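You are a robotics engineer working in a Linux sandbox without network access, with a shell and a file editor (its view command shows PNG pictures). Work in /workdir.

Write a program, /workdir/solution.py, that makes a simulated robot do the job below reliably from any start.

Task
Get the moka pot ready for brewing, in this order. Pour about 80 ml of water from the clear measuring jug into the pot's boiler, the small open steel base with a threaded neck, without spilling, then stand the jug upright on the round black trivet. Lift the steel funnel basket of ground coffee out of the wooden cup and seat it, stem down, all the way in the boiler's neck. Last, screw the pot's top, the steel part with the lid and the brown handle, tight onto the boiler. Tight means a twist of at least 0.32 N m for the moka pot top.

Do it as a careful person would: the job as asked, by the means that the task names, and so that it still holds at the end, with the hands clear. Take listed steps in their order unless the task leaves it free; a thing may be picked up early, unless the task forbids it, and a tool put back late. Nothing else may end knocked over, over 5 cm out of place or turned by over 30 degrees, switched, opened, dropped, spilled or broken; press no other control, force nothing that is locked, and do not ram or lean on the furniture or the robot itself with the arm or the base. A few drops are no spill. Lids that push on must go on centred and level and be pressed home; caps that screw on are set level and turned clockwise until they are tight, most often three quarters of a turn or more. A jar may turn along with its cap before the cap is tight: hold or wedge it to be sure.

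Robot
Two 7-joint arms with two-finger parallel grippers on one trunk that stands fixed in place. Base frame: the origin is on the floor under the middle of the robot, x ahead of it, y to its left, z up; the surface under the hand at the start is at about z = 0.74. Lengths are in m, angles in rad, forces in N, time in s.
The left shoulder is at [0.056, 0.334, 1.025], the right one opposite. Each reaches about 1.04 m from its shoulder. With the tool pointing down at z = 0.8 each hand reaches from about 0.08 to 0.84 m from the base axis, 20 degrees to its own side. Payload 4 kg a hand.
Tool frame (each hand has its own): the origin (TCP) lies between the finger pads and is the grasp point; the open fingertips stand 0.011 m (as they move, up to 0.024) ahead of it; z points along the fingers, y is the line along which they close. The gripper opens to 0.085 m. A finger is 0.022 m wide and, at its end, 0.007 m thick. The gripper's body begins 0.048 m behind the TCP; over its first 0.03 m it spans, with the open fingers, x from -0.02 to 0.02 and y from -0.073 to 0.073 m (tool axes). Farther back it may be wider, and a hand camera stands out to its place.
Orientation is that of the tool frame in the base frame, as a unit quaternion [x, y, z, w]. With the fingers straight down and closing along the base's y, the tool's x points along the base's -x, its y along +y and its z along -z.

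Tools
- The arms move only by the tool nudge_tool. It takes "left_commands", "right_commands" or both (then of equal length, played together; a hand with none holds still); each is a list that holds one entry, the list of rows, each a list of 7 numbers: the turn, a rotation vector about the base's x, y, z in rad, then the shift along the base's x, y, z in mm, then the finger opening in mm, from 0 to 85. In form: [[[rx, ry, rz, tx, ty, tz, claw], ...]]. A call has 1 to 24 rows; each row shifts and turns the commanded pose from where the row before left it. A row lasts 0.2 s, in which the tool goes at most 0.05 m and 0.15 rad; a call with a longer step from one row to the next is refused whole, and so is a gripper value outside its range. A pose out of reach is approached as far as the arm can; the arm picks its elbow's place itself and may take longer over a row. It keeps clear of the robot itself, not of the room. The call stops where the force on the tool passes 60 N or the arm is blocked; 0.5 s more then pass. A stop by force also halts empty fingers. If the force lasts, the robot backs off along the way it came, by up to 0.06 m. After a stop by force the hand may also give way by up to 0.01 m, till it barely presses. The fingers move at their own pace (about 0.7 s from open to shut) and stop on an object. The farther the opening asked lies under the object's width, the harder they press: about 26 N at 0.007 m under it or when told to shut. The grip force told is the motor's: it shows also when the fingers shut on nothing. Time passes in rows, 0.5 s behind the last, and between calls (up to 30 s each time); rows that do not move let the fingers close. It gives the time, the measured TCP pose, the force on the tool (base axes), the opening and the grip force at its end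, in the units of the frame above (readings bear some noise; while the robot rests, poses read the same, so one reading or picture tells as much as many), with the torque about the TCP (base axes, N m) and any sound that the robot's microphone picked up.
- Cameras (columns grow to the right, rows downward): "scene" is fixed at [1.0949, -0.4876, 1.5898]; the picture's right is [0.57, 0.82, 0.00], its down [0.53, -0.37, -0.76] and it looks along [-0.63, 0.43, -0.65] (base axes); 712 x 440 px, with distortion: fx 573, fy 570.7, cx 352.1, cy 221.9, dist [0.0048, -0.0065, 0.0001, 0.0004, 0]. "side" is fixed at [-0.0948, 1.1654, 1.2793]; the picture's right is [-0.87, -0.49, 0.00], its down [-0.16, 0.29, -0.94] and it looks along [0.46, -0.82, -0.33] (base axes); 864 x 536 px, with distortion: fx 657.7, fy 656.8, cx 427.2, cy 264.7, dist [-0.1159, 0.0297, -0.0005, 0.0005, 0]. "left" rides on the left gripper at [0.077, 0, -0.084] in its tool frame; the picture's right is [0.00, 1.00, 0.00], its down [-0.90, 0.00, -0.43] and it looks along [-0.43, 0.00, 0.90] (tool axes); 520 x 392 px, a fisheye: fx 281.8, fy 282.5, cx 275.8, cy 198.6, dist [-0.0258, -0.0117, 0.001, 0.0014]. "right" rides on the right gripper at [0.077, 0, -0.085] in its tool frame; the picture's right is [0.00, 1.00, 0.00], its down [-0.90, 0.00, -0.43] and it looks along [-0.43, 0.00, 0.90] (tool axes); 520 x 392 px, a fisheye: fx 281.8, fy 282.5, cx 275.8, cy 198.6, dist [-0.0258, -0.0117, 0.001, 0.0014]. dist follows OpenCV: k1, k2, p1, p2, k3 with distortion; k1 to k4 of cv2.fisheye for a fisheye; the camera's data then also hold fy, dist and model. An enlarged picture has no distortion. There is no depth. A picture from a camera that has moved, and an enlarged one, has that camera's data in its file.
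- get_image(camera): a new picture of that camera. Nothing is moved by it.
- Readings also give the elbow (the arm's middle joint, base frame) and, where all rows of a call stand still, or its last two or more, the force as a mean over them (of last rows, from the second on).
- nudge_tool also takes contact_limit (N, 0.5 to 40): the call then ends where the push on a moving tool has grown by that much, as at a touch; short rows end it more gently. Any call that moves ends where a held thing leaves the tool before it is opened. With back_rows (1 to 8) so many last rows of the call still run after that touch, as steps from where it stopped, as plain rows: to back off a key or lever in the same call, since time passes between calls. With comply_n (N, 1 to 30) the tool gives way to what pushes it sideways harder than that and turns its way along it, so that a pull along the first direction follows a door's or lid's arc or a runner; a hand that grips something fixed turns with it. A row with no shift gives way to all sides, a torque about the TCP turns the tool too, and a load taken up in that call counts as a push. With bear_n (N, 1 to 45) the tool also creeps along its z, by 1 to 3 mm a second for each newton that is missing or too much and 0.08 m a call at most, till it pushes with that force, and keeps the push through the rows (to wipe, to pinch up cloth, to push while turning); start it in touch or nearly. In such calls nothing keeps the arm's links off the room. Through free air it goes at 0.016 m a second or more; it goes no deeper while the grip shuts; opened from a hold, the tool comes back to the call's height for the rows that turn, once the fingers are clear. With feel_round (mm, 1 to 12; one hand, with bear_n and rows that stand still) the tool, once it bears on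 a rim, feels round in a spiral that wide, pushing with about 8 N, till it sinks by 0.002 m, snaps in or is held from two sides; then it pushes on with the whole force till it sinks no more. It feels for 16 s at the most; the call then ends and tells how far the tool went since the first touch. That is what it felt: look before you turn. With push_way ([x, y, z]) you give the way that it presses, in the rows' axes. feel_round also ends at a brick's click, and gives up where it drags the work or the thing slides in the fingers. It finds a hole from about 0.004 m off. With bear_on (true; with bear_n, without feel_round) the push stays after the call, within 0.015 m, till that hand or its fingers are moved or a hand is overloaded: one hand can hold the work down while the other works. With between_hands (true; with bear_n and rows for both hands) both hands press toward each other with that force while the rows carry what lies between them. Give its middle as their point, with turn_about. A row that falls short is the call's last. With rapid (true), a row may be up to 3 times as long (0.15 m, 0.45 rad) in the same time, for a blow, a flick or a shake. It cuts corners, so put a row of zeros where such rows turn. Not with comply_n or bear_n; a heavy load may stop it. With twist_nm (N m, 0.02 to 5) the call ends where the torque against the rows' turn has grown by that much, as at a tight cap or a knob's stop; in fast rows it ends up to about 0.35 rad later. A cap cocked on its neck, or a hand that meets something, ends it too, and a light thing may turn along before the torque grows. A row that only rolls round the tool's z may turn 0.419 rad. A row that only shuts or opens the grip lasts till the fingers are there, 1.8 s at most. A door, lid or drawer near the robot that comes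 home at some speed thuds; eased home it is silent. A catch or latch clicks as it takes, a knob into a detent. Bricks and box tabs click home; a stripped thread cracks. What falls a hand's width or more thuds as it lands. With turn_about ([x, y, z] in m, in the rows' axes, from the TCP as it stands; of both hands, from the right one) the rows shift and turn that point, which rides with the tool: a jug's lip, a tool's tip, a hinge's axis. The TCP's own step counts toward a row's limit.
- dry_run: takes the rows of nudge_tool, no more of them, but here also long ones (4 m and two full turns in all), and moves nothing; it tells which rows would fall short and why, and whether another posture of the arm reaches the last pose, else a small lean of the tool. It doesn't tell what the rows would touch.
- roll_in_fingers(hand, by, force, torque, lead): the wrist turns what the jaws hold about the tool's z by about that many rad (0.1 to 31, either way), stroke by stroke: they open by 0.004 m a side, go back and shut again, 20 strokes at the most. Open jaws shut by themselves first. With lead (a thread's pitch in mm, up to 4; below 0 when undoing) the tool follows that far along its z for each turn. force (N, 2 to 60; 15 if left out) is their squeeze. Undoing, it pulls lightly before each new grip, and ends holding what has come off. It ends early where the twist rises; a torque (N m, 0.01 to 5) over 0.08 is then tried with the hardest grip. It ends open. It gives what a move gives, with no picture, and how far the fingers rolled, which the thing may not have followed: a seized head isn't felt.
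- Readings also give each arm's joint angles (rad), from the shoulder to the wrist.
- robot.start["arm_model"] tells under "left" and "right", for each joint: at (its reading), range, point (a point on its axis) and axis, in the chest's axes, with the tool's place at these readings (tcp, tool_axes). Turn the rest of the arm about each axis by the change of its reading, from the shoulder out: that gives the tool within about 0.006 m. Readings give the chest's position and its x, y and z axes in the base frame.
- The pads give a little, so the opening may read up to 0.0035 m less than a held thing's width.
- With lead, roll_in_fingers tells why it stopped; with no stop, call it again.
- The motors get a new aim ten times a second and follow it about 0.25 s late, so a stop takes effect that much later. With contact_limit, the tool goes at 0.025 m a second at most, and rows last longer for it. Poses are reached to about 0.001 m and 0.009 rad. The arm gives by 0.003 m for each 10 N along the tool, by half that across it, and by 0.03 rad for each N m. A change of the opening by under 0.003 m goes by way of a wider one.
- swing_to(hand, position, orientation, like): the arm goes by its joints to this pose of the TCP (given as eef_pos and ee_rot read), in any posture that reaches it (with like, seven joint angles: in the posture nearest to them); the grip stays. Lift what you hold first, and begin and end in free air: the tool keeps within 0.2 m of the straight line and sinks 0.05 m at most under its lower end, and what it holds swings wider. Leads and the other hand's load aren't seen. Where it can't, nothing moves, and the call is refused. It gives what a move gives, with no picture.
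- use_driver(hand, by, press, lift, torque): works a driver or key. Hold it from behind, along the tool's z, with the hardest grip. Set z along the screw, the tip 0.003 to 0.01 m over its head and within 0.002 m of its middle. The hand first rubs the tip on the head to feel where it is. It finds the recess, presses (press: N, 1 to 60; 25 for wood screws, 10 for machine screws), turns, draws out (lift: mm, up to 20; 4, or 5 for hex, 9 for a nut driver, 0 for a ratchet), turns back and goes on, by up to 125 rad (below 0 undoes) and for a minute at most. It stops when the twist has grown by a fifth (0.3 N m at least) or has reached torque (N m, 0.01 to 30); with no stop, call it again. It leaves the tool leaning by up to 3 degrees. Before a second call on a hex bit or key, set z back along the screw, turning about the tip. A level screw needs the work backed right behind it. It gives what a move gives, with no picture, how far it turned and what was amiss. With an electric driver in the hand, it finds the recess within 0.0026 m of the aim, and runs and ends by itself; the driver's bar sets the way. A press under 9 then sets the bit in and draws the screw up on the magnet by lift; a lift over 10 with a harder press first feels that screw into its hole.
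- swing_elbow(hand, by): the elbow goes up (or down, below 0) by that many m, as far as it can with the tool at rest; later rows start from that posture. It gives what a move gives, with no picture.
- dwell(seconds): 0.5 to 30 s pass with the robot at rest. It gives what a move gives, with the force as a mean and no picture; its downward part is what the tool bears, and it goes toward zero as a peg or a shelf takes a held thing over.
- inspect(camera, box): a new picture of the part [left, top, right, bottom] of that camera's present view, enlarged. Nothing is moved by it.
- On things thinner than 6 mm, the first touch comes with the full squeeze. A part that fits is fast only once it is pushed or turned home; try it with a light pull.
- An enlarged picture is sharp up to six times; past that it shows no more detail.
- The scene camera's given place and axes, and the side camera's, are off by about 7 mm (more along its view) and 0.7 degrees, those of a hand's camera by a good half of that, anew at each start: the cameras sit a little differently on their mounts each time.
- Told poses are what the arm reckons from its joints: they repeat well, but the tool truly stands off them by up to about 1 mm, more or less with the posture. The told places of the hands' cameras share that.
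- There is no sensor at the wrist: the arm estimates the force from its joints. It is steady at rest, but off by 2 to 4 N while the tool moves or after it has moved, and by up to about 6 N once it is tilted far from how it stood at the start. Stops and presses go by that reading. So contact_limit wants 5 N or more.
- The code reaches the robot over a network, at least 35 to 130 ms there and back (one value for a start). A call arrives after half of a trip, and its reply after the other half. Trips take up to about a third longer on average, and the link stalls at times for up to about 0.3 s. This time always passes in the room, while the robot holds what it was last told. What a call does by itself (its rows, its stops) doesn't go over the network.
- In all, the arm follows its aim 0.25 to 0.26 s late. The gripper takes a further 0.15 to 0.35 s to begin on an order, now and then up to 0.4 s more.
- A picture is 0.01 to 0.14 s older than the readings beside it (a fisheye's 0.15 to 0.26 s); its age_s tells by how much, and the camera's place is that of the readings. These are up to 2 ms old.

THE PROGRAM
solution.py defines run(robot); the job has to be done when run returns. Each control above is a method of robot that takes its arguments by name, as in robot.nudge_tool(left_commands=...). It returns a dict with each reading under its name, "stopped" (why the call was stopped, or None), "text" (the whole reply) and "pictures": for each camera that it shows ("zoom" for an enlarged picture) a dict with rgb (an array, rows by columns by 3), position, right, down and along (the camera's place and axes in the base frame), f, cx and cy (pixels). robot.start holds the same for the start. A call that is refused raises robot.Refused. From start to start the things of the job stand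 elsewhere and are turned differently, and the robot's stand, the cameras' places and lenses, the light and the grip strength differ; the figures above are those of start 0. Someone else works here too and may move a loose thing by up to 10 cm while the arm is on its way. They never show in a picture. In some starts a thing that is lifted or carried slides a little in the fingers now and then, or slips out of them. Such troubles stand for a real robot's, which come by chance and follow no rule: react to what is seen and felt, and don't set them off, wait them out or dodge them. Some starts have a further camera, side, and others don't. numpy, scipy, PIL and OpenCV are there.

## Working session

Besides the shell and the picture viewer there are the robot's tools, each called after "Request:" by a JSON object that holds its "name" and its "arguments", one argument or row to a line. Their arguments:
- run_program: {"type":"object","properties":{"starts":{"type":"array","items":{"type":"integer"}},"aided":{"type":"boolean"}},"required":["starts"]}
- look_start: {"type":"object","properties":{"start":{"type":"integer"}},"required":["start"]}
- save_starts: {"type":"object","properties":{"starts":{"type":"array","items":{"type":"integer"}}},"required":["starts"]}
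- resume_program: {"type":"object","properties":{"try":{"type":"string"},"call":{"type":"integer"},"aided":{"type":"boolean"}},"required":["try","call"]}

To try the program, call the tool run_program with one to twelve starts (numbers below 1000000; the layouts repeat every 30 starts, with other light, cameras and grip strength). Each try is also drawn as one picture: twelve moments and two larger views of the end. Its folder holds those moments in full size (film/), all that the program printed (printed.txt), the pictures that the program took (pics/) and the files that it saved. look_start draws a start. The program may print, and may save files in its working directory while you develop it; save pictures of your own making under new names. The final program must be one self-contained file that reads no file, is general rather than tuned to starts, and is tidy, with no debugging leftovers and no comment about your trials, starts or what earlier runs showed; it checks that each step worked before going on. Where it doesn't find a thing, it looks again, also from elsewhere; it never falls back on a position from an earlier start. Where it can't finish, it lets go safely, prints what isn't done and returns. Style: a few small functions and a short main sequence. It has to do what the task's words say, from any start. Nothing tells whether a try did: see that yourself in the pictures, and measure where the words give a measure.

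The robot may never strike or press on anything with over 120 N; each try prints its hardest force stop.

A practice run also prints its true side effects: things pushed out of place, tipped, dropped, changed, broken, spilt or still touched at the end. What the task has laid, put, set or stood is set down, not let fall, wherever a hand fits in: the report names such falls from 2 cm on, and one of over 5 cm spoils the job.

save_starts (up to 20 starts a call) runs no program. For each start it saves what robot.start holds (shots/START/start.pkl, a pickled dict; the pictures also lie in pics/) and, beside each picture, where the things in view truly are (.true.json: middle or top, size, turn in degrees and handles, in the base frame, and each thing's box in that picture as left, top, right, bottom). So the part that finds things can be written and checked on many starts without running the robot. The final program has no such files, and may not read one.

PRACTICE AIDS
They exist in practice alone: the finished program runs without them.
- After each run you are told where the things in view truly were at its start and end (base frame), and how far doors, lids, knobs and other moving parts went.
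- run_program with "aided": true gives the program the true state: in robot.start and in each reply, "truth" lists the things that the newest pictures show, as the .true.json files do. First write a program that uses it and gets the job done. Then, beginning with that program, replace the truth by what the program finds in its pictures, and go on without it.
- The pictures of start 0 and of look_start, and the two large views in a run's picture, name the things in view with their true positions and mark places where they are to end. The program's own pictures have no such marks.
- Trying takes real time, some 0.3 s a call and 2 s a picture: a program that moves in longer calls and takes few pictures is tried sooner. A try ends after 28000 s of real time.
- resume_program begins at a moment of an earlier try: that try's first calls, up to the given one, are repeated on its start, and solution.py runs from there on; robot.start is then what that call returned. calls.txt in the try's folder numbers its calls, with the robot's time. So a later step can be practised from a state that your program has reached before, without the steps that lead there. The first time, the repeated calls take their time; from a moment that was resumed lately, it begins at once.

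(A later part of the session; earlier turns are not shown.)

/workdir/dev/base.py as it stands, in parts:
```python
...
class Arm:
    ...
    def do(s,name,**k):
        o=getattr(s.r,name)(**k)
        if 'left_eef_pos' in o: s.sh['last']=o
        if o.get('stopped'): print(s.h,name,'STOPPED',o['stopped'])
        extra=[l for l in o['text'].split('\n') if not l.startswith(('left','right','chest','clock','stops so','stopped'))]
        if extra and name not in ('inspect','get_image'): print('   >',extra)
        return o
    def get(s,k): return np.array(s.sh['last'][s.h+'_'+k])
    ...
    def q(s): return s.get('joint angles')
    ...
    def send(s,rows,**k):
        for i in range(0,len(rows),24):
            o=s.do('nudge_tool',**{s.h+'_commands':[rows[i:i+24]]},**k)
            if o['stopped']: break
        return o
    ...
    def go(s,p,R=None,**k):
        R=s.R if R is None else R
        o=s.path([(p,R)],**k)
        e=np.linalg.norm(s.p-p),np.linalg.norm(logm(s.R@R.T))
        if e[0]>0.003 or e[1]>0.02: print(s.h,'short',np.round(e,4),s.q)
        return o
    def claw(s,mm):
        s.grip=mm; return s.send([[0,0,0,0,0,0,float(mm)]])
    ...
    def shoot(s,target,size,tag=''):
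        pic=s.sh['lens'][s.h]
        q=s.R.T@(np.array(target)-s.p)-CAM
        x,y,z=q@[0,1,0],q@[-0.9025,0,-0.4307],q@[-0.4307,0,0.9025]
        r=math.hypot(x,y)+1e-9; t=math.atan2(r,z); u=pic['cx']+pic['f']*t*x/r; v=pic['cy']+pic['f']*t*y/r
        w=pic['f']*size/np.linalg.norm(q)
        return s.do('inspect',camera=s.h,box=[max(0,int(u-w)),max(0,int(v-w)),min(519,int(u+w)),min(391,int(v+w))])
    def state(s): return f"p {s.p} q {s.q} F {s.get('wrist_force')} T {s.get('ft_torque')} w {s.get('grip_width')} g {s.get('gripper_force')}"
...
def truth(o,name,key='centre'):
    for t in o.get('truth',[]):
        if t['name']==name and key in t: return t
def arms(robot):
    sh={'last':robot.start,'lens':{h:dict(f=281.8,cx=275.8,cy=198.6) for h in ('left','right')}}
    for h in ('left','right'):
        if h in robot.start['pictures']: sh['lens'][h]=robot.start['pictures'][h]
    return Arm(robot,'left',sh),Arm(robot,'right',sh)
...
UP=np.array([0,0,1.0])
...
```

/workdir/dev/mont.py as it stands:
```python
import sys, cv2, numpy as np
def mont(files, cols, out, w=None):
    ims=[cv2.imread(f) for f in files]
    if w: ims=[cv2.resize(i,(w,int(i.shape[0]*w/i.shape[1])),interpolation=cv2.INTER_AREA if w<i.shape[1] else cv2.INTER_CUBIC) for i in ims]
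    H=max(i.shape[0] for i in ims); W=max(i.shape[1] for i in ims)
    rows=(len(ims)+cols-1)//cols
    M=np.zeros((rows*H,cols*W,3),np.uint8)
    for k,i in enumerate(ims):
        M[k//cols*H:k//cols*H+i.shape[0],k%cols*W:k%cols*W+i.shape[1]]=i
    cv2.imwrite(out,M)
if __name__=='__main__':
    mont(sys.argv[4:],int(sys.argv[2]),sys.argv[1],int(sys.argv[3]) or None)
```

```bash
cd /workdir; D=$(ls -d runs/* | tail -1); head -c 2500 $D/printed.txt; tail -1 $D/calls.txt; python3 dev/mont.py dev/m1.png 5 370 $(ls $D/pics/*.png | grep -v /000_)
```

```text
p [0.7412 0.1511 0.8406] q [ 0.531  1.033 -0.093  1.162 -0.276  0.175  0.435] F [1.6 0.8 1.9] T [-0.26  0.29 -0.01] w 0.0665 g 0.1
p [0.7413 0.1517 0.8417] q [ 0.531  1.033 -0.093  1.159 -0.276  0.178  0.433] F [1.6 0.1 1.5] T [-0.16  0.32  0.16] w 0.0548 g 29.3 {'name': 'coffee funnel basket', 'centre': [0.742, 0.154, 0.8], 'size': [0.055, 0.055, 0.058], 'yaw': -33.0, 'tilt': 12, 'foot_top_z': [0.764, 0.836]}
p [0.7417 0.1525 0.9211] q [ 0.555  0.925 -0.038  1.103 -0.265  0.344  0.384] F [ 0.5 -0.7  0.5] T [-0.21  0.1  -0.03] w 0.0548 g 28.8 {'name': 'coffee funnel basket', 'centre': [0.742, 0.155, 0.88], 'size': [0.055, 0.055, 0.058], 'yaw': -33.0, 'tilt': 12, 'foot_top_z': [0.843, 0.916]}
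p [0.3931 0.1426 0.896 ] q [ 0.066  0.892 -0.927  2.169  0.012 -0.464  0.824] F [0.1 0.  0.6] T [-0.07  0.11  0.1 ] w 0.0548 g 28.5 {'name': 'coffee funnel basket', 'centre': [0.395, 0.153, 0.856], 'size': [0.055, 0.055, 0.058], 'yaw': 1.0, 'tilt': 4, 'foot_top_z': [0.825, 0.887]}
right nudge_tool STOPPED stopped in row 7 (right hand): the force on the tool changed by as much as was asked; the commanded pose now lies on the row's line, as far along as the tool got
right short [0.0193 0.0038] [ 0.117  1.054 -0.841  2.178  0.094 -0.611  0.866]
p [0.3932 0.1425 0.8349] q [ 0.117  1.054 -0.841  2.178  0.094 -0.611  0.866] F [0.3 0.2 3.1] T [-0.45 -0.03 -0.04] w 0.0548 g 29.0 {'name': 'coffee funnel basket', 'centre': [0.395, 0.154, 0.795], 'size': [0.055, 0.055, 0.058], 'yaw': 1.0, 'tilt': 4, 'foot_top_z': [0.763, 0.826]} [0.3959021  0.15244628 0.82228968]
{'name': 'coffee funnel basket', 'centre': [0.396, 0.153, 0.775], 'size': [0.055, 0.055, 0.058], 'yaw': 0.0, 'tilt': 0, 'foot_top_z': [0.746, 0.804]} {'name': 'moka boiler', 'centre': [0.392, 0.152, 0.771], 'size': [0.08, 0.073, 0.063], 'yaw': -172.0, 'tilt': 0, 'foot_top_z': [0.74, 0.803]}
p [ 0.5293 -0.1013  0.8226] q [ 0.192  0.791 -0.442  1.531  0.396  0.908  0.803] F [ 0.6 -2.1  0. ] T [0.15 0.23 0.09] w 0.0852 g 0.1
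p [ 0.5296 -0.1014  0.8231] q [ 0.192  0.789 -0.443  1.531  0.396  0.908  0.803] F [ 1.3 -1.8  2.4] T [0.31 0.38 0.05] w 0.0808 g 29.1
p [ 0.5299 -0.0998  0.9193] q [ 0.173  0.67  -0.492  1.408  0.33   1.147  0.862] F [ 0.6 -0.3 -2.3] T [-0.07  0.2   0.05] w 0.0808 g 28.5 {'name': 'moka pot top', 'centre': [0.53, -0.08, 0.883], 'size': [0.12, 0.081, 0.094], 'yaw': -90.0, 'tilt': 0, 'foot_top_z': [0.836, 0.931]} {'name': 'moka pot lid', 'centre': [0.53, -0.099, 0.932], 'handles': [[0.53, -0.099, 0.948]],39 49.0 s inspect
```

View /workdir/dev/m1.png

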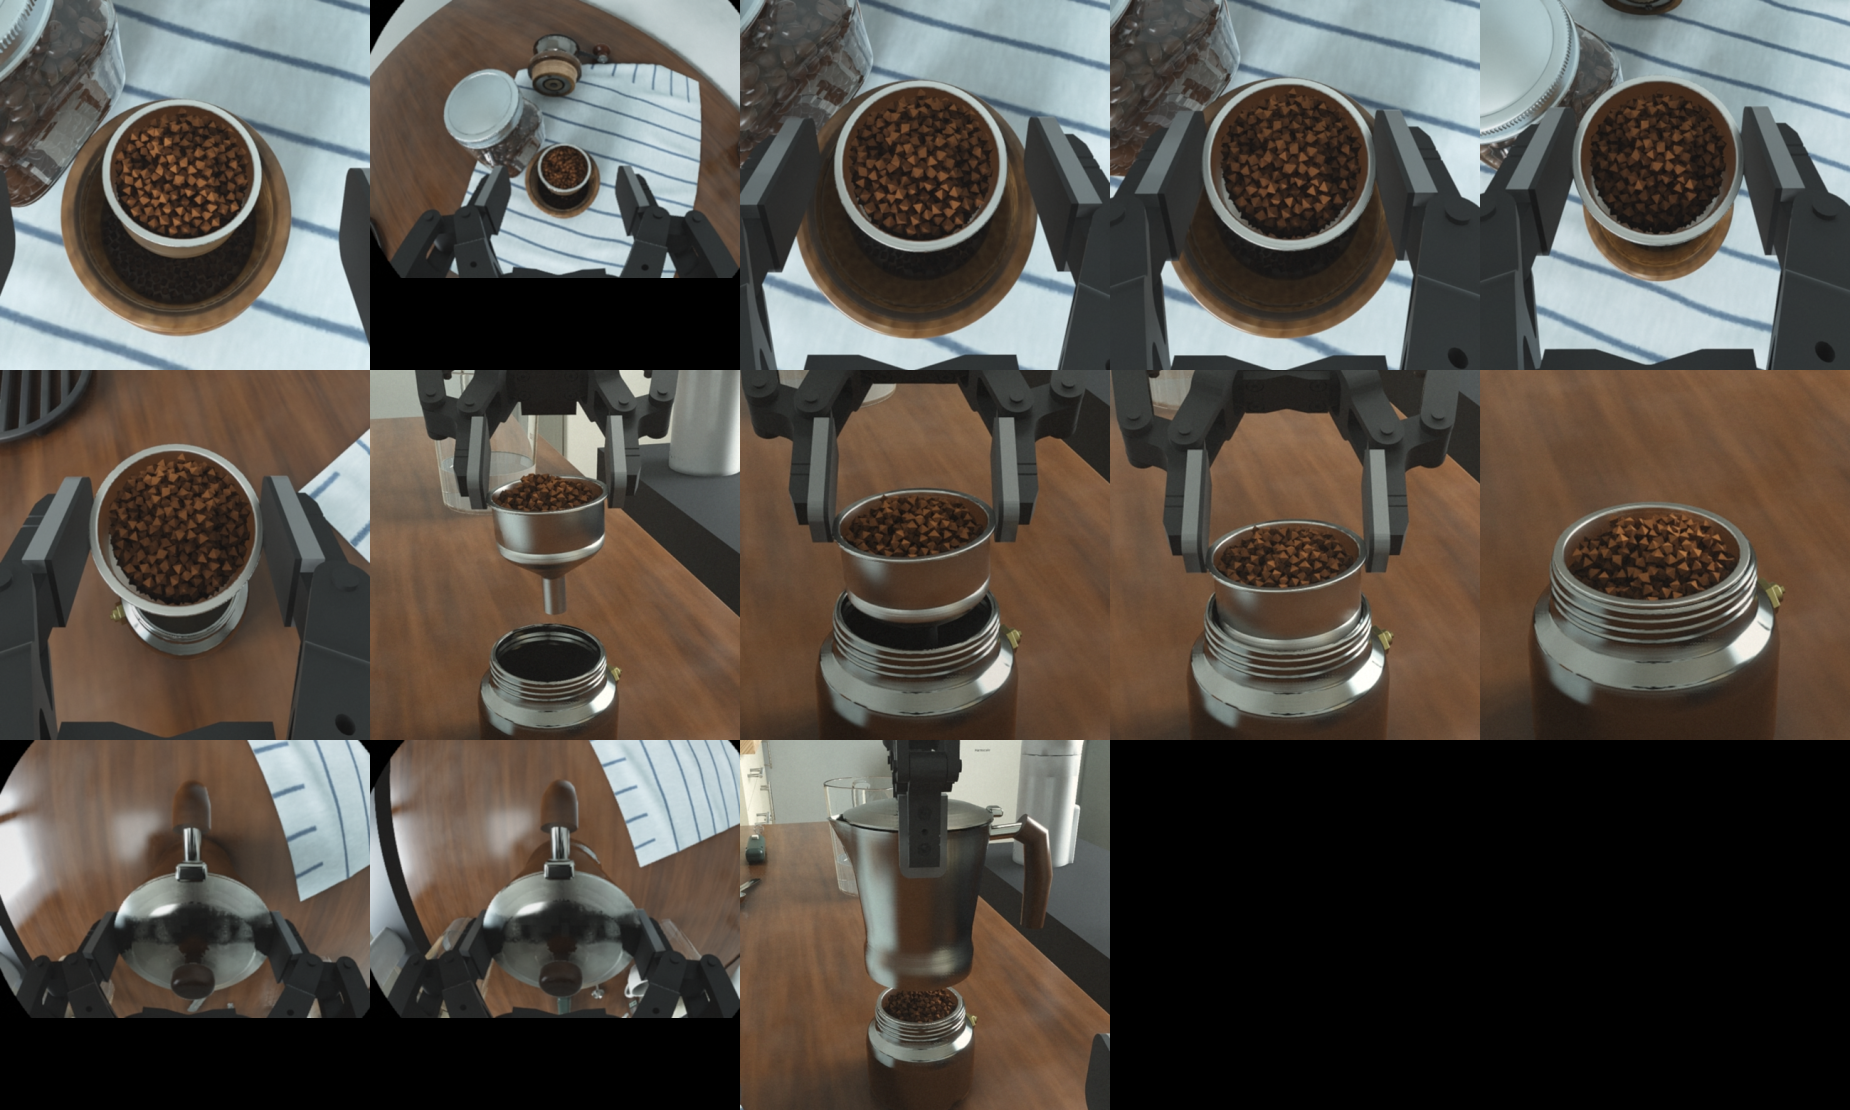

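```bash
cd /workdir; cat dev/base.py > solution.py; cat >> solution.py <<'E'
def brief(o):
    t=truth(o,'moka pot top'); b=truth(o,'moka boiler')
    return (t['yaw'],t['tilt'],t['foot_top_z'][0],b['yaw'],b['centre'][:2]) if t and b else None
def run(robot):
    L,R=arms(robot); R.grip=0
    R.do('dwell',seconds=0.5)
    B=np.array([0.396,0.153,0.803])
    G=R.R
    R.go(B+0.092*UP+[0.001,0,0],G,step=0.01)
    R.go(B+0.06*UP+[0.001,0,0],G,step=0.002,contact_limit=8); o=L.shoot(B+0.03*UP,0.08); print(R.state(),brief(o))
    for k in range(9):
        o=R.send([[0,0,-0.1,0,0,0,0]]*5,bear_n=10,twist_nm=0.5); st=o['stopped']
        o=L.shoot(B+0.03*UP,0.08); print(R.p,R.q[6],R.get('wrist_force'),R.get('ft_torque'),brief(o))
        if st: break
E
```

```text
(no output)
```

Request:
{"name": "resume_program", "arguments": {
  "try": "009_start3",
  "call": 39,
  "aided": true
}}

```text
start 3: the program ran to its end; ended at 68 s after 22 calls; force stops 0; side effects: moka top is still touched; picture: runs/010_start3/film.png
truly, at the start (base frame, m): measuring jug middle [0.355, -0.287, 0.812], turned -89.0 degrees; moka boiler middle [0.393, 0.151, 0.771], turned -171.0 degrees; trivet top [0.296, 0.363, 0.754], turned -95.0 degrees; coffee funnel basket middle [0.742, 0.154, 0.8], turned -33.0 degrees; moka boiler neck top [0.396, 0.152, 0.746], turned -45.0 degrees; moka pot lid middle [0.53, -0.1, 0.836], turned to -0.0 degrees (shut 0.0, open 112.0); moka pot top middle [0.53, -0.081, 0.787], turned -90.0 degrees; jar lid middle [0.731, 0.258, 0.863], turned 8.0 degrees; steel measuring spoon middle [0.537, -0.282, 0.743], turned 75.0 degrees; trivet middle [0.296, 0.363, 0.747], turned -95.0 degrees; coffee bean jar middle [0.731, 0.258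, 0.805], turned 8.0 degrees; tall tumbler middle [0.71, -0.26, 0.798], turned -90.0 degrees; wooden grounds cup middle [0.737, 0.151, 0.778], turned -70.0 degrees; espresso cup middle [0.68, -0.37, 0.768], turned -120.0 degrees; teaspoon middle [0.595, -0.39, 0.747], turned -80.0 degrees
truly, at the end (base frame, m): measuring jug middle [0.355, -0.287, 0.812], turned -89.0 degrees; moka boiler middle [0.398, 0.153, 0.771], turned 161.0 degrees; trivet top [0.296, 0.363, 0.754], turned -95.0 degrees; coffee funnel basket middle [0.401, 0.152, 0.775], turned -28.0 degrees; moka boiler neck top [0.401, 0.152, 0.746], turned -73.0 degrees; moka pot lid middle [0.4, 0.152, 0.888], turned to -0.0 degrees (shut 0.0, open 112.0); moka pot top middle [0.401, 0.133, 0.839], turned 92.0 degrees; trivet middle [0.296, 0.363, 0.747], turned -95.0 degrees; jar lid middle [0.731, 0.258, 0.863], turned 8.0 degrees; coffee bean jar middle [0.731, 0.258, 0.805], turned 8.0 degrees; wooden grounds cup middle [0.737, 0.151, 0.779], turned -70.0 degrees; striped tea towel middle [0.784, 0.129, 0.741], its own corners [[0.493, 0.196, 0.741], [0.64, -0.131, 0.741], [1.084, 0.071, 0.741], [0.8, 0.252, 0.741]], 92% lying open; coffee mill head middle [0.864, 0.283, 0.784], turned 130.0 degrees
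truly, parts that move: moka pot lid turns from 0 (shut) to 112 (open) degrees: -0 at the start, -0 to -0 on the way, -0 at the end; mill crank turns from 0 (shut) to 360 (open) degrees: -0 at the start, -0 to -0 on the way, -0 at the end
right nudge_tool STOPPED stopped in row 9 (right hand): the force on the tool changed by as much as was asked; the commanded pose now lies on the row's line, as far along as the tool got
right short [0.0229 0.    ] [ 0.621  0.918 -0.754  1.164  0.602  1.271  1.628]
p [0.3973 0.1535 0.8859] q [ 0.621  0.918 -0.754  1.164  0.602  1.271  1.628] F [ 0.  -1.3 -2.3] T [ 0.08  0.17 -0.02] w 0.0808 g 28.7 (-10.0, 0, 0.803, -172.0, [0.392, 0.152])
[0.3969 0.154  0.8763] 1.176 [ 1.7 -2.   6.8] [-0.1   0.5   0.14] (-39.0, 0, 0.793, -178.0, [0.393, 0.154])
[0.3969 0.1545 0.8761] 0.738 [-0.7 -0.6  6. ] [-0.17  0.12  0.25] (-67.0, 0, 0.793, -180.0, [0.394, 0.155])
[0.3966 0.1551 0.8761] 0.297 [-0.1  0.   6.2] [-0.06  0.43  0.11] (-96.0, 0, 0.793, 178.0, [0.394, 0.157])
[0.3969 0.156  0.8757] -0.145 [0.1 0.5 7.3] [0.09 0.22 0.15] (-125.0, 0, 0.793, 176.0, [0.394, 0.157])
[0.397  0.1562 0.8755] -0.581 [-0.5  0.7  6.9] [-0.04  0.01  0.02] (-153.0, 0, 0.792, 176.0, [0.395, 0.157])
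[0.3993 0.156  0.8755] -1.011 [3.6 0.4 6.8] [0.09 0.09 0.06] (178.0, 0, 0.792, 170.0, [0.398, 0.157])
[0.4    0.1551 0.8752] -1.442 [ 3.4 -0.6  8.5] [0.07 0.32 0.07] (149.0, 0, 0.792, 167.0, [0.399, 0.155])
[0.4003 0.1544 0.8748] -1.876 [ 3.9 -2.2  7.8] [0.01 0.31 0.07] (121.0, 0, 0.792, 164.0, [0.399, 0.154])
[0.4002 0.1536 0.8747] -2.306 [ 2.3 -2.2  8.2] [-0.12  0.15  0.  ] (92.0, 0, 0.792, 161.0, [0.398, 0.153])
```

```bash
cd /workdir; tail -1 runs/010_start3/calls.txt; cat dev/base.py > solution.py; cat >> solution.py <<'E'
def brief(o):
    t=truth(o,'moka pot top'); b=truth(o,'moka boiler')
    return (t['yaw'],t['tilt'],t['foot_top_z'][0],b['yaw'],b['centre'][:2]) if t and b else None
def run(robot):
    L,R=arms(robot); R.grip=0
    R.do('dwell',seconds=0.5)
    B=np.array([0.396,0.153,0.803])
    p=R.p
    R.claw(85); R.go(p+0.035*UP,step=0.01)
    R.send([[0,0,0.36,0,0,0,85]]*14+[[0,0,0,0,0,0,85]]); 
    o=L.shoot(B+0.03*UP,0.08); print(R.p,R.q[6],brief(o))
    R.send([[0,0,0.3,0,0,0,85]]*1)
    R.go(p,step=0.005,contact_limit=10); R.claw(0); print(R.state())
    for k in range(11):
        o=R.send([[0,0,-0.1,0,0,0,0]]*5,bear_n=30,twist_nm=0.5); st=o['stopped']
        o=L.shoot(B+0.03*UP,0.08); print(R.p,R.q[6],R.get('wrist_force'),R.get('ft_torque'),brief(o))
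        if st: break
E
```

```text
61 68.2 s inspect
```

Request:
{"name": "resume_program", "arguments": {
  "try": "010_start3",
  "call": 61,
  "aided": true
}}

```text
start 3: the program ran to its end; ended at 100 s after 30 calls; force stops 0; side effects: moka top is still touched; moka lid is still touched; picture: runs/011_start3/film.png
truly, at the start (base frame, m): measuring jug middle [0.355, -0.287, 0.812], turned -89.0 degrees; moka boiler middle [0.393, 0.151, 0.771], turned -171.0 degrees; trivet top [0.296, 0.363, 0.754], turned -95.0 degrees; coffee funnel basket middle [0.742, 0.154, 0.8], turned -33.0 degrees; moka boiler neck top [0.396, 0.152, 0.746], turned -45.0 degrees; moka pot lid middle [0.53, -0.1, 0.836], turned to -0.0 degrees (shut 0.0, open 112.0); moka pot top middle [0.53, -0.081, 0.787], turned -90.0 degrees; jar lid middle [0.731, 0.258, 0.863], turned 8.0 degrees; steel measuring spoon middle [0.537, -0.282, 0.743], turned 75.0 degrees; trivet middle [0.296, 0.363, 0.747], turned -95.0 degrees; coffee bean jar middle [0.731, 0.258, 0.805], turned 8.0 degrees; tall tumbler middle [0.71, -0.26, 0.798], turned -90.0 degrees; wooden grounds cup middle [0.737, 0.151, 0.778], turned -70.0 degrees; espresso cup middle [0.68, -0.37, 0.768], turned -120.0 degrees; teaspoon middle [0.595, -0.39, 0.747], turned -80.0 degrees
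truly, at the end (base frame, m): measuring jug middle [0.355, -0.287, 0.812], turned -89.0 degrees; moka boiler middle [0.406, 0.157, 0.771], turned -18.0 degrees; coffee funnel basket middle [0.403, 0.158, 0.775], turned 154.0 degrees; moka boiler neck top [0.403, 0.158, 0.746], turned 109.0 degrees; moka pot top middle [0.418, 0.146, 0.838], turned 140.0 degrees; moka pot lid middle [0.403, 0.158, 0.886], turned to -0.0 degrees (shut 0.0, open 112.0); trivet middle [0.296, 0.363, 0.747], turned -95.0 degrees; jar lid middle [0.731, 0.258, 0.863], turned 8.0 degrees; coffee bean jar middle [0.731, 0.258, 0.805], turned 8.0 degrees; wooden grounds cup middle [0.737, 0.151, 0.779], turned -70.0 degrees; striped tea towel middle [0.784, 0.129, 0.741], its own corners [[0.493, 0.196, 0.741], [0.64, -0.131, 0.741], [1.084, 0.071, 0.741], [0.8, 0.252, 0.741]], 92% lying open; coffee mill head middle [0.864, 0.283, 0.784], turned 130.0 degrees
truly, parts that move: moka pot lid turns from 0 (shut) to 112 (open) degrees: -0 at the start, -0 to -0 on the way, -0 at the end
right short [0.0076 0.0123] [ 1.131  0.792  0.354  1.161 -0.265  1.236 -2.321]
[0.3966 0.1539 0.9016] 1.955 (92.0, 0, 0.792, 161.0, [0.398, 0.153])
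p [0.3995 0.1529 0.8743] q [ 0.478  1.175 -1.333  1.169  1.117  1.522  2.218] F [ 1.3 -1.9 -0.7] T [0.02 0.12 0.08] w 0.0796 g 28.3
[0.4001 0.1544 0.8601] 1.737 [ 0.9 -3.4 13.9] [-0.08  0.02  0.12] (66.0, 0, 0.791, 157.0, [0.397, 0.155])
[0.4002 0.1545 0.8596] 1.274 [-0.6 -8.2 29.4] [-0.22  0.1   0.22] (37.0, 0, 0.791, 157.0, [0.397, 0.156])
[0.4001 0.1551 0.8596] 0.812 [-1.3 -6.9 31.1] [-0.42  0.36  0.12] (8.0, 0, 0.791, 157.0, [0.397, 0.156])
[0.4002 0.1553 0.8594] 0.36 [-0.4 -5.8 28.3] [-0.08  0.39  0.1 ] (-20.0, 0, 0.791, 157.0, [0.397, 0.156])
[0.4006 0.1574 0.859 ] -0.08 [ 0.3 -3.6 29.1] [-0.03  0.24  0.34] (-48.0, 0, 0.79, 152.0, [0.397, 0.158])
[0.4019 0.1579 0.859 ] -0.525 [ 2.1 -1.5 31. ] [-0.35  0.25  0.56] (-77.0, 0, 0.79, 124.0, [0.4, 0.16])
[0.403  0.1576 0.8589] -0.962 [ 3.6 -2.2 30.9] [-0.4   0.27  0.48] (-105.0, 0, 0.79, 96.0, [0.402, 0.16])
[0.4044 0.1574 0.8589] -1.386 [ 4.5 -2.3 29.9] [-0.54  0.13  0.41] (-134.0, 0, 0.79, 68.0, [0.405, 0.16])
[0.4039 0.1563 0.859 ] -1.812 [ 1.5 -5.3 30.7] [-0.46  0.31  0.38] (-163.0, 0, 0.79, 39.0, [0.406, 0.158])
[0.4028 0.1569 0.8588] -2.236 [ 2.  -3.7 30.3] [-0.17  0.64  0.56] (169.0, 0, 0.79, 11.0, [0.406, 0.158])
[0.4027 0.1585 0.8587] -2.658 [ 1.1 -1.8 28.9] [-0.42  0.26  0.46] (140.0, 0, 0.79, -18.0, [0.406, 0.157])
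```

```bash
cd /workdir; tail -1 runs/011_start3/calls.txt; cat dev/base.py > solution.py; cat >> solution.py <<'E'
def brief(o):
    t=truth(o,'moka pot top'); b=truth(o,'moka boiler')
    return (t['yaw'],t['tilt'],t['foot_top_z'][0],b['yaw'],b['centre'][:2],'rel',(t['yaw']-b['yaw'])%360) if t and b else None
def run(robot):
    L,R=arms(robot); R.grip=0
    o=R.do('dwell',seconds=0.5)
    def step(a,n,**k):
        o=R.send([[0,0,a/4,0,0,0,0]]*4,bear_n=n,**k); t=o['right_ft_torque'][2]
        o=R.do('dwell',seconds=1.0)
        print(a,n,R.p,R.q[6],R.get('wrist_force'),t,R.get('ft_torque')[2],brief(o))
    step(0,42)
    step(-0.15,42); step(-0.15,42)
    step(0,15); step(0.4,15); step(0.3,15)
    step(0,22); step(0.3,22); step(0.3,22)
    step(0,28); step(0.3,28); step(0.3,28)
    step(0,35); step(0.3,35); step(0.3,35)
    step(0,42); step(0.3,42); step(0.3,42); step(0.3,42); step(0.3,42)
    for k in range(12): step(-0.1,42)
    step(-0.4,42); step(-0.4,42)
E
```

```text
91 99.5 s inspect
```

Request:
{"name": "resume_program", "arguments": {
  "try": "011_start3",
  "call": 91,
  "aided": true
}}

```text
start 3: the program ran to its end; ended at 200 s after 69 calls; force stops 0; side effects: moka top is still touched; moka lid is still touched; picture: runs/012_start3/film.png
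truly, at the start (base frame, m): measuring jug middle [0.355, -0.287, 0.812], turned -89.0 degrees; moka boiler middle [0.393, 0.151, 0.771], turned -171.0 degrees; trivet top [0.296, 0.363, 0.754], turned -95.0 degrees; coffee funnel basket middle [0.742, 0.154, 0.8], turned -33.0 degrees; moka boiler neck top [0.396, 0.152, 0.746], turned -45.0 degrees; moka pot lid middle [0.53, -0.1, 0.836], turned to -0.0 degrees (shut 0.0, open 112.0); moka pot top middle [0.53, -0.081, 0.787], turned -90.0 degrees; jar lid middle [0.731, 0.258, 0.863], turned 8.0 degrees; steel measuring spoon middle [0.537, -0.282, 0.743], turned 75.0 degrees; trivet middle [0.296, 0.363, 0.747], turned -95.0 degrees; coffee bean jar middle [0.731, 0.258, 0.805], turned 8.0 degrees; tall tumbler middle [0.71, -0.26, 0.798], turned -90.0 degrees; wooden grounds cup middle [0.737, 0.151, 0.778], turned -70.0 degrees; espresso cup middle [0.68, -0.37, 0.768], turned -120.0 degrees; teaspoon middle [0.595, -0.39, 0.747], turned -80.0 degrees
truly, at the end (base frame, m): measuring jug middle [0.355, -0.287, 0.812], turned -89.0 degrees; moka boiler middle [0.408, 0.162, 0.771], turned 73.0 degrees; moka boiler neck top [0.407, 0.159, 0.746], turned -160.0 degrees; moka pot top middle [0.421, 0.172, 0.838], turned -140.0 degrees; moka pot lid middle [0.406, 0.159, 0.886], turned to -0.0 degrees (shut 0.0, open 112.0); trivet middle [0.296, 0.363, 0.747], turned -95.0 degrees; jar lid middle [0.731, 0.258, 0.863], turned 8.0 degrees; coffee bean jar middle [0.731, 0.258, 0.805], turned 8.0 degrees; wooden grounds cup middle [0.737, 0.151, 0.779], turned -70.0 degrees; striped tea towel middle [0.784, 0.129, 0.741], its own corners [[0.493, 0.196, 0.741], [0.64, -0.131, 0.741], [1.084, 0.071, 0.741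], [0.8, 0.252, 0.741]], 92% lying open; coffee mill head middle [0.864, 0.283, 0.784], turned 130.0 degrees
truly, parts that move: moka pot lid turns from 0 (shut) to 112 (open) degrees: -0 at the start, -0 to -0 on the way, -0 at the end
rel', 152.0)
0.3 35 [0.4003 0.1613 0.8587] -1.002 [-0.9 -0.1 33.5] -0.49 -0.11 (-112.0, 0, 0.79, 95.0, [0.4, 0.164], 'rel', 153.0)
0.3 35 [0.4004 0.1615 0.8587] -0.737 [-1.3  0.4 35. ] -0.4 -0.21 (-95.0, 0, 0.79, 112.0, [0.399, 0.164], 'rel', 153.0)
0 42 [0.4007 0.1618 0.8586] -0.733 [-2.4 -2.4 43.2] -0.01 0.06 (-95.0, 0, 0.79, 112.0, [0.399, 0.164], 'rel', 153.0)
0.3 42 [0.401  0.1633 0.8587] -0.473 [-2.3 -0.3 44.4] -0.58 -0.28 (-78.0, 0, 0.79, 129.0, [0.399, 0.165], 'rel', 153.0)
0.3 42 [0.4007 0.1634 0.8588] -0.204 [-1.2  0.1 40.9] -0.52 -0.25 (-61.0, 0, 0.79, 146.0, [0.398, 0.164], 'rel', 153.0)
0.3 42 [0.3999 0.1635 0.8585] 0.065 [-1.4  1.  43.2] -0.32 -0.1 (-44.0, 0, 0.79, 163.0, [0.397, 0.163], 'rel', 153.0)
0.3 42 [0.3989 0.1637 0.8585] 0.337 [-2.   1.8 41.8] -0.38 0.01 (-27.0, 0, 0.79, -179.0, [0.396, 0.163], 'rel', 152.0)
-0.1 42 [0.4003 0.1627 0.8584] 0.267 [-1.4  0.1 43.8] 0.55 0.35 (-31.0, 0, 0.79, 176.0, [0.397, 0.162], 'rel', 153.0)
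-0.1 42 [0.4014 0.1617 0.8587] 0.178 [-1.  -2.4 41.2] 0.54 0.24 (-37.0, 0, 0.79, 170.0, [0.398, 0.161], 'rel', 153.0)
-0.1 42 [0.4012 0.1615 0.8586] 0.084 [-0.5 -2.5 41.7] 0.53 0.34 (-43.0, 0, 0.79, 167.0, [0.398, 0.161], 'rel', 150.0)
-0.1 42 [0.4015 0.1615 0.8587] 0.002 [-0.6 -0.3 41.4] 0.63 0.39 (-49.0, 0, 0.79, 163.0, [0.398, 0.161], 'rel', 148.0)
-0.1 42 [0.4015 0.1617 0.8587] -0.091 [ 0.2 -1.6 41.5] 0.58 0.27 (-54.0, 0, 0.79, 158.0, [0.398, 0.162], 'rel', 148.0)
-0.1 42 [0.4018 0.1618 0.8587] -0.175 [-0.2 -1.8 42.6] 0.58 0.32 (-60.0, 0, 0.79, 153.0, [0.398, 0.162], 'rel', 147.0)
-0.1 42 [0.4024 0.1614 0.8586] -0.265 [ 0.7  0.  40.9] 0.51 0.29 (-66.0, 0, 0.79, 147.0, [0.399, 0.162], 'rel', 147.0)
-0.1 42 [0.4027 0.161  0.8586] -0.354 [ 0.8 -2.1 42.5] 0.66 0.39 (-71.0, 0, 0.79, 142.0, [0.4, 0.162], 'rel', 147.0)
-0.1 42 [0.4026 0.1612 0.8586] -0.443 [-0.3 -1.4 41.8] 0.47 0.21 (-77.0, 0, 0.79, 136.0, [0.4, 0.163], 'rel', 147.0)
-0.1 42 [0.4029 0.1621 0.8588] -0.527 [-0.5 -2.1 42.2] 0.54 0.27 (-83.0, 0, 0.79, 130.0, [0.4, 0.164], 'rel', 147.0)
-0.1 42 [0.4035 0.1622 0.8586] -0.613 [ 0.6 -1.1 41.5] 0.49 0.23 (-89.0, 0, 0.79, 125.0, [0.401, 0.164], 'rel', 146.0)
-0.1 42 [0.4039 0.1622 0.8586] -0.698 [ 1.6 -1.7 43.4] 0.55 0.41 (-94.0, 0, 0.79, 119.0, [0.401, 0.164], 'rel', 147.0)
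-0.4 42 [0.4058 0.161  0.8586] -1.045 [ 3.9 -1.6 42.5] 0.57 0.33 (-117.0, 0, 0.79, 96.0, [0.404, 0.164], 'rel', 147.0)
-0.4 42 [0.4071 0.1596 0.8584] -1.381 [ 3.9 -3.5 41.9] 0.45 0.23 (-140.0, 0, 0.79, 73.0, [0.408, 0.162], 'rel', 147.0)
```

```bash
cd /workdir; ls; ls dev runs; cat dev/base.py
```

```text
dev
pics
runs
shots
solution.py
start0
dev:
base.py
geo.py
kin.py
m1.png
m2.png
mont.py
summ.py
t1.py
t2.py
truths.py

runs:
003_start0
004_start0
005_start3
006_start3
007_start0
008_start0
009_start3
010_start3
011_start3
012_start3
import math, numpy as np
from scipy.spatial.transform import Rotation as Rot
def rodr(w,a):
    x,y,z=w; c,s=math.cos(a),math.sin(a); C=1-c
    return np.array([[c+x*x*C,x*y*C-z*s,x*z*C+y*s],[y*x*C+z*s,c+y*y*C,y*z*C-x*s],[z*x*C-y*s,z*y*C+x*s,c+z*z*C]])
def logm(R):
    v=np.array([R[2,1]-R[1,2],R[0,2]-R[2,0],R[1,0]-R[0,1]])/2; s=np.linalg.norm(v); c=(np.trace(R)-1)/2
    if c<-0.9: return Rot.from_matrix(R).as_rotvec()
    return v*(math.atan2(s,c)/s if s>1e-9 else 1)
class Kin:
    def __init__(s,start,h):
        m=start['arm_model'][h]; o=np.array(start['chest position'])
        s.at=np.array(m['at']); s.lo,s.hi=np.array(m['range']).T
        s.pt=np.array(m['point'])+o; s.ax=np.array(m['axis']); s.ax/=np.linalg.norm(s.ax,axis=1)[:,None]
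        s.tcp=np.array(m['tcp'])+o; s.R=Rot.from_matrix(np.array(m['tool_axes']).T).as_matrix()
    def fk(s,q):
        R=np.eye(3); t=np.zeros(3); P=np.empty((7,3)); A=np.empty((7,3))
        for i in range(7):
            A[i]=R@s.ax[i]; P[i]=R@s.pt[i]+t
            Ri=rodr(A[i],q[i]-s.at[i]); R=Ri@R; t=Ri@(t-P[i])+P[i]
        return R@s.tcp+t, R@s.R, P, A
    def ik(s,p,R,q,iters=60,null=0.15):
        q=np.array(q,float); mid=(s.lo+s.hi)/2; half=(s.hi-s.lo)/2
        for k in range(iters):
            t,Rq,P,A=s.fk(q)
            e=np.r_[p-t,0.3*logm(R@Rq.T)]
            J=np.vstack([np.cross(A,t-P).T,0.3*A.T])
            Ji=J.T@np.linalg.inv(J@J.T+1e-4*np.eye(6))
            u=(q-mid)/half
            g=-3*u**7/half+np.r_[np.cross(A[:3],P[3]-P[:3])[:,2],np.zeros(4)]*3
            dq=Ji@e+(null if k<iters-6 else 0)*(g-Ji@(J@g))
            q=np.clip(q+dq*min(1,0.4/(np.abs(dq).max()+1e-9)),s.lo,s.hi)
        return q,np.linalg.norm(e)
    def margin(s,q): return np.minimum(q-s.lo,s.hi-q).min()
def tool(az,lean):
    "tool x toward azimuth az; fingers lean from straight down toward az by lean"
    return (Rot.from_euler('z',az)*Rot.from_euler('y',-lean)*Rot.from_quat([1,0,0,0])).as_matrix()
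import time, pickle, cv2
CAM=np.array([0.077,0,-0.0845])
class Arm:
    def __init__(s,robot,h,shared):
        s.r=robot; s.h=h; s.sh=shared; s.K=Kin(robot.start,h) if 'arm_model' in robot.start else Kin(pickle.load(open('/workdir/shots/0/start.pkl','rb')),h)
        s.grip=85.0
    def do(s,name,**k):
        o=getattr(s.r,name)(**k)
        if 'left_eef_pos' in o: s.sh['last']=o
        if o.get('stopped'): print(s.h,name,'STOPPED',o['stopped'])
        extra=[l for l in o['text'].split('\n') if not l.startswith(('left','right','chest','clock','stops so','stopped'))]
        if extra and name not in ('inspect','get_image'): print('   >',extra)
        return o
    def get(s,k): return np.array(s.sh['last'][s.h+'_'+k])
    @property
    def p(s): return s.get('eef_pos')
    @property
    def R(s): return Rot.from_quat(s.get('ee_rot')).as_matrix()
    @property
    def q(s): return s.get('joint angles')
    def rows(s,poses,step=0.04,turn=0.13):
        rows=[]; p0,R0=s.p,s.R
        for p,R in poses:
            d=np.array(p)-p0; w=logm(R@R0.T)
            n=max(1,math.ceil(max(np.linalg.norm(d)/step,np.linalg.norm(w)/turn)))
            rows+=[[*map(float,w/n),*map(float,d/n*1000),float(s.grip)]]*n
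            p0,R0=np.array(p),R
        return rows
    def send(s,rows,**k):
        for i in range(0,len(rows),24):
            o=s.do('nudge_tool',**{s.h+'_commands':[rows[i:i+24]]},**k)
            if o['stopped']: break
        return o
    def path(s,poses,step=0.04,turn=0.13,**k): return s.send(s.rows(poses,step,turn),**k)
    def go(s,p,R=None,**k):
        R=s.R if R is None else R
        o=s.path([(p,R)],**k)
        e=np.linalg.norm(s.p-p),np.linalg.norm(logm(s.R@R.T))
        if e[0]>0.003 or e[1]>0.02: print(s.h,'short',np.round(e,4),s.q)
        return o
    def claw(s,mm):
        s.grip=mm; return s.send([[0,0,0,0,0,0,float(mm)]])
    def best(s,p,R):
        best=None
        for q7 in (-2,0,2):
            for q3 in (-0.6,0.6):
                q,e=s.K.ik(p,R,[0,0.6,q3,1.5,0,1.2,q7],40)
                if e<1e-3 and (best is None or s.K.margin(q)>s.K.margin(best)): best=q
        return best
    def swing(s,p,R,q=None):
        q=s.best(p,R) if q is None else q
        print(s.h,'swing like',None if q is None else q.round(2))
        o=s.do('swing_to',hand=s.h,position=list(map(float,p)),orientation=list(map(float,Rot.from_matrix(R).as_quat())),**({} if q is None else dict(like=list(map(float,q)))))
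        print('   got',s.q); return o
    def shoot(s,target,size,tag=''):
        pic=s.sh['lens'][s.h]
        q=s.R.T@(np.array(target)-s.p)-CAM
        x,y,z=q@[0,1,0],q@[-0.9025,0,-0.4307],q@[-0.4307,0,0.9025]
        r=math.hypot(x,y)+1e-9; t=math.atan2(r,z); u=pic['cx']+pic['f']*t*x/r; v=pic['cy']+pic['f']*t*y/r
        w=pic['f']*size/np.linalg.norm(q)
        return s.do('inspect',camera=s.h,box=[max(0,int(u-w)),max(0,int(v-w)),min(519,int(u+w)),min(391,int(v+w))])
    def state(s): return f"p {s.p} q {s.q} F {s.get('wrist_force')} T {s.get('ft_torque')} w {s.get('grip_width')} g {s.get('gripper_force')}"
def campose(target,dist,az,off):
    R=tool(az,off+0.445)
    return np.array(target)-R@np.array([-0.4307,0,0.9025])*dist-R@CAM,R
def campose_back(target,dist,az,off):
    R=tool(az+np.pi,0.445-off)
    return np.array(target)-R@np.array([-0.4307,0,0.9025])*dist-R@CAM,R
def truth(o,name,key='centre'):
    for t in o.get('truth',[]):
        if t['name']==name and key in t: return t
def arms(robot):
    sh={'last':robot.start,'lens':{h:dict(f=281.8,cx=275.8,cy=198.6) for h in ('left','right')}}
    for h in ('left','right'):
        if h in robot.start['pictures']: sh['lens'][h]=robot.start['pictures'][h]
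    return Arm(robot,'left',sh),Arm(robot,'right',sh)
def heading(a): return np.array([math.cos(a),math.sin(a),0])
UP=np.array([0,0,1.0])
def wrap(a): return (a+math.pi)%(2*math.pi)-math.pi
def rot(v): return Rot.from_rotvec(v).as_matrix()
def split(R):
    z=R[:,2]; c=np.cross(-UP,z); s=np.linalg.norm(c)
    tilt=c*(math.atan2(s,-z[2])/s if s>1e-9 else 0); x=rot(-tilt)@R[:,0]
    return tilt, math.atan2(x[1],x[0])
def plane(arm,p,R):
    v=p-0.31*R[:,2]-np.array([0.06,0.33 if arm.h=='left' else -0.33,1.025]); return math.atan2(v[1],v[0])
def sweep(arm,p,R,n=8):
    (t0,a0),(t1,a1)=split(arm.R),split(R); p=np.array(p)
    sg=1 if arm.h=='right' else -1
    c0=plane(arm,arm.p,arm.R)+sg*arm.q[6]; a0=c0+wrap(a0-c0)
    c1=plane(arm,p,R); a1=c1+wrap(a1-c1)
    return [(arm.p+(p-arm.p)*u, rot(t0+(t1-t0)*u)@tool(a0+(a1-a0)*u,0)) for u in np.arange(1,n+1)/n]
def fly(arm,p,R,**k):
    o=arm.path(sweep(arm,p,R),**k); arm.go(p,R); return o
```

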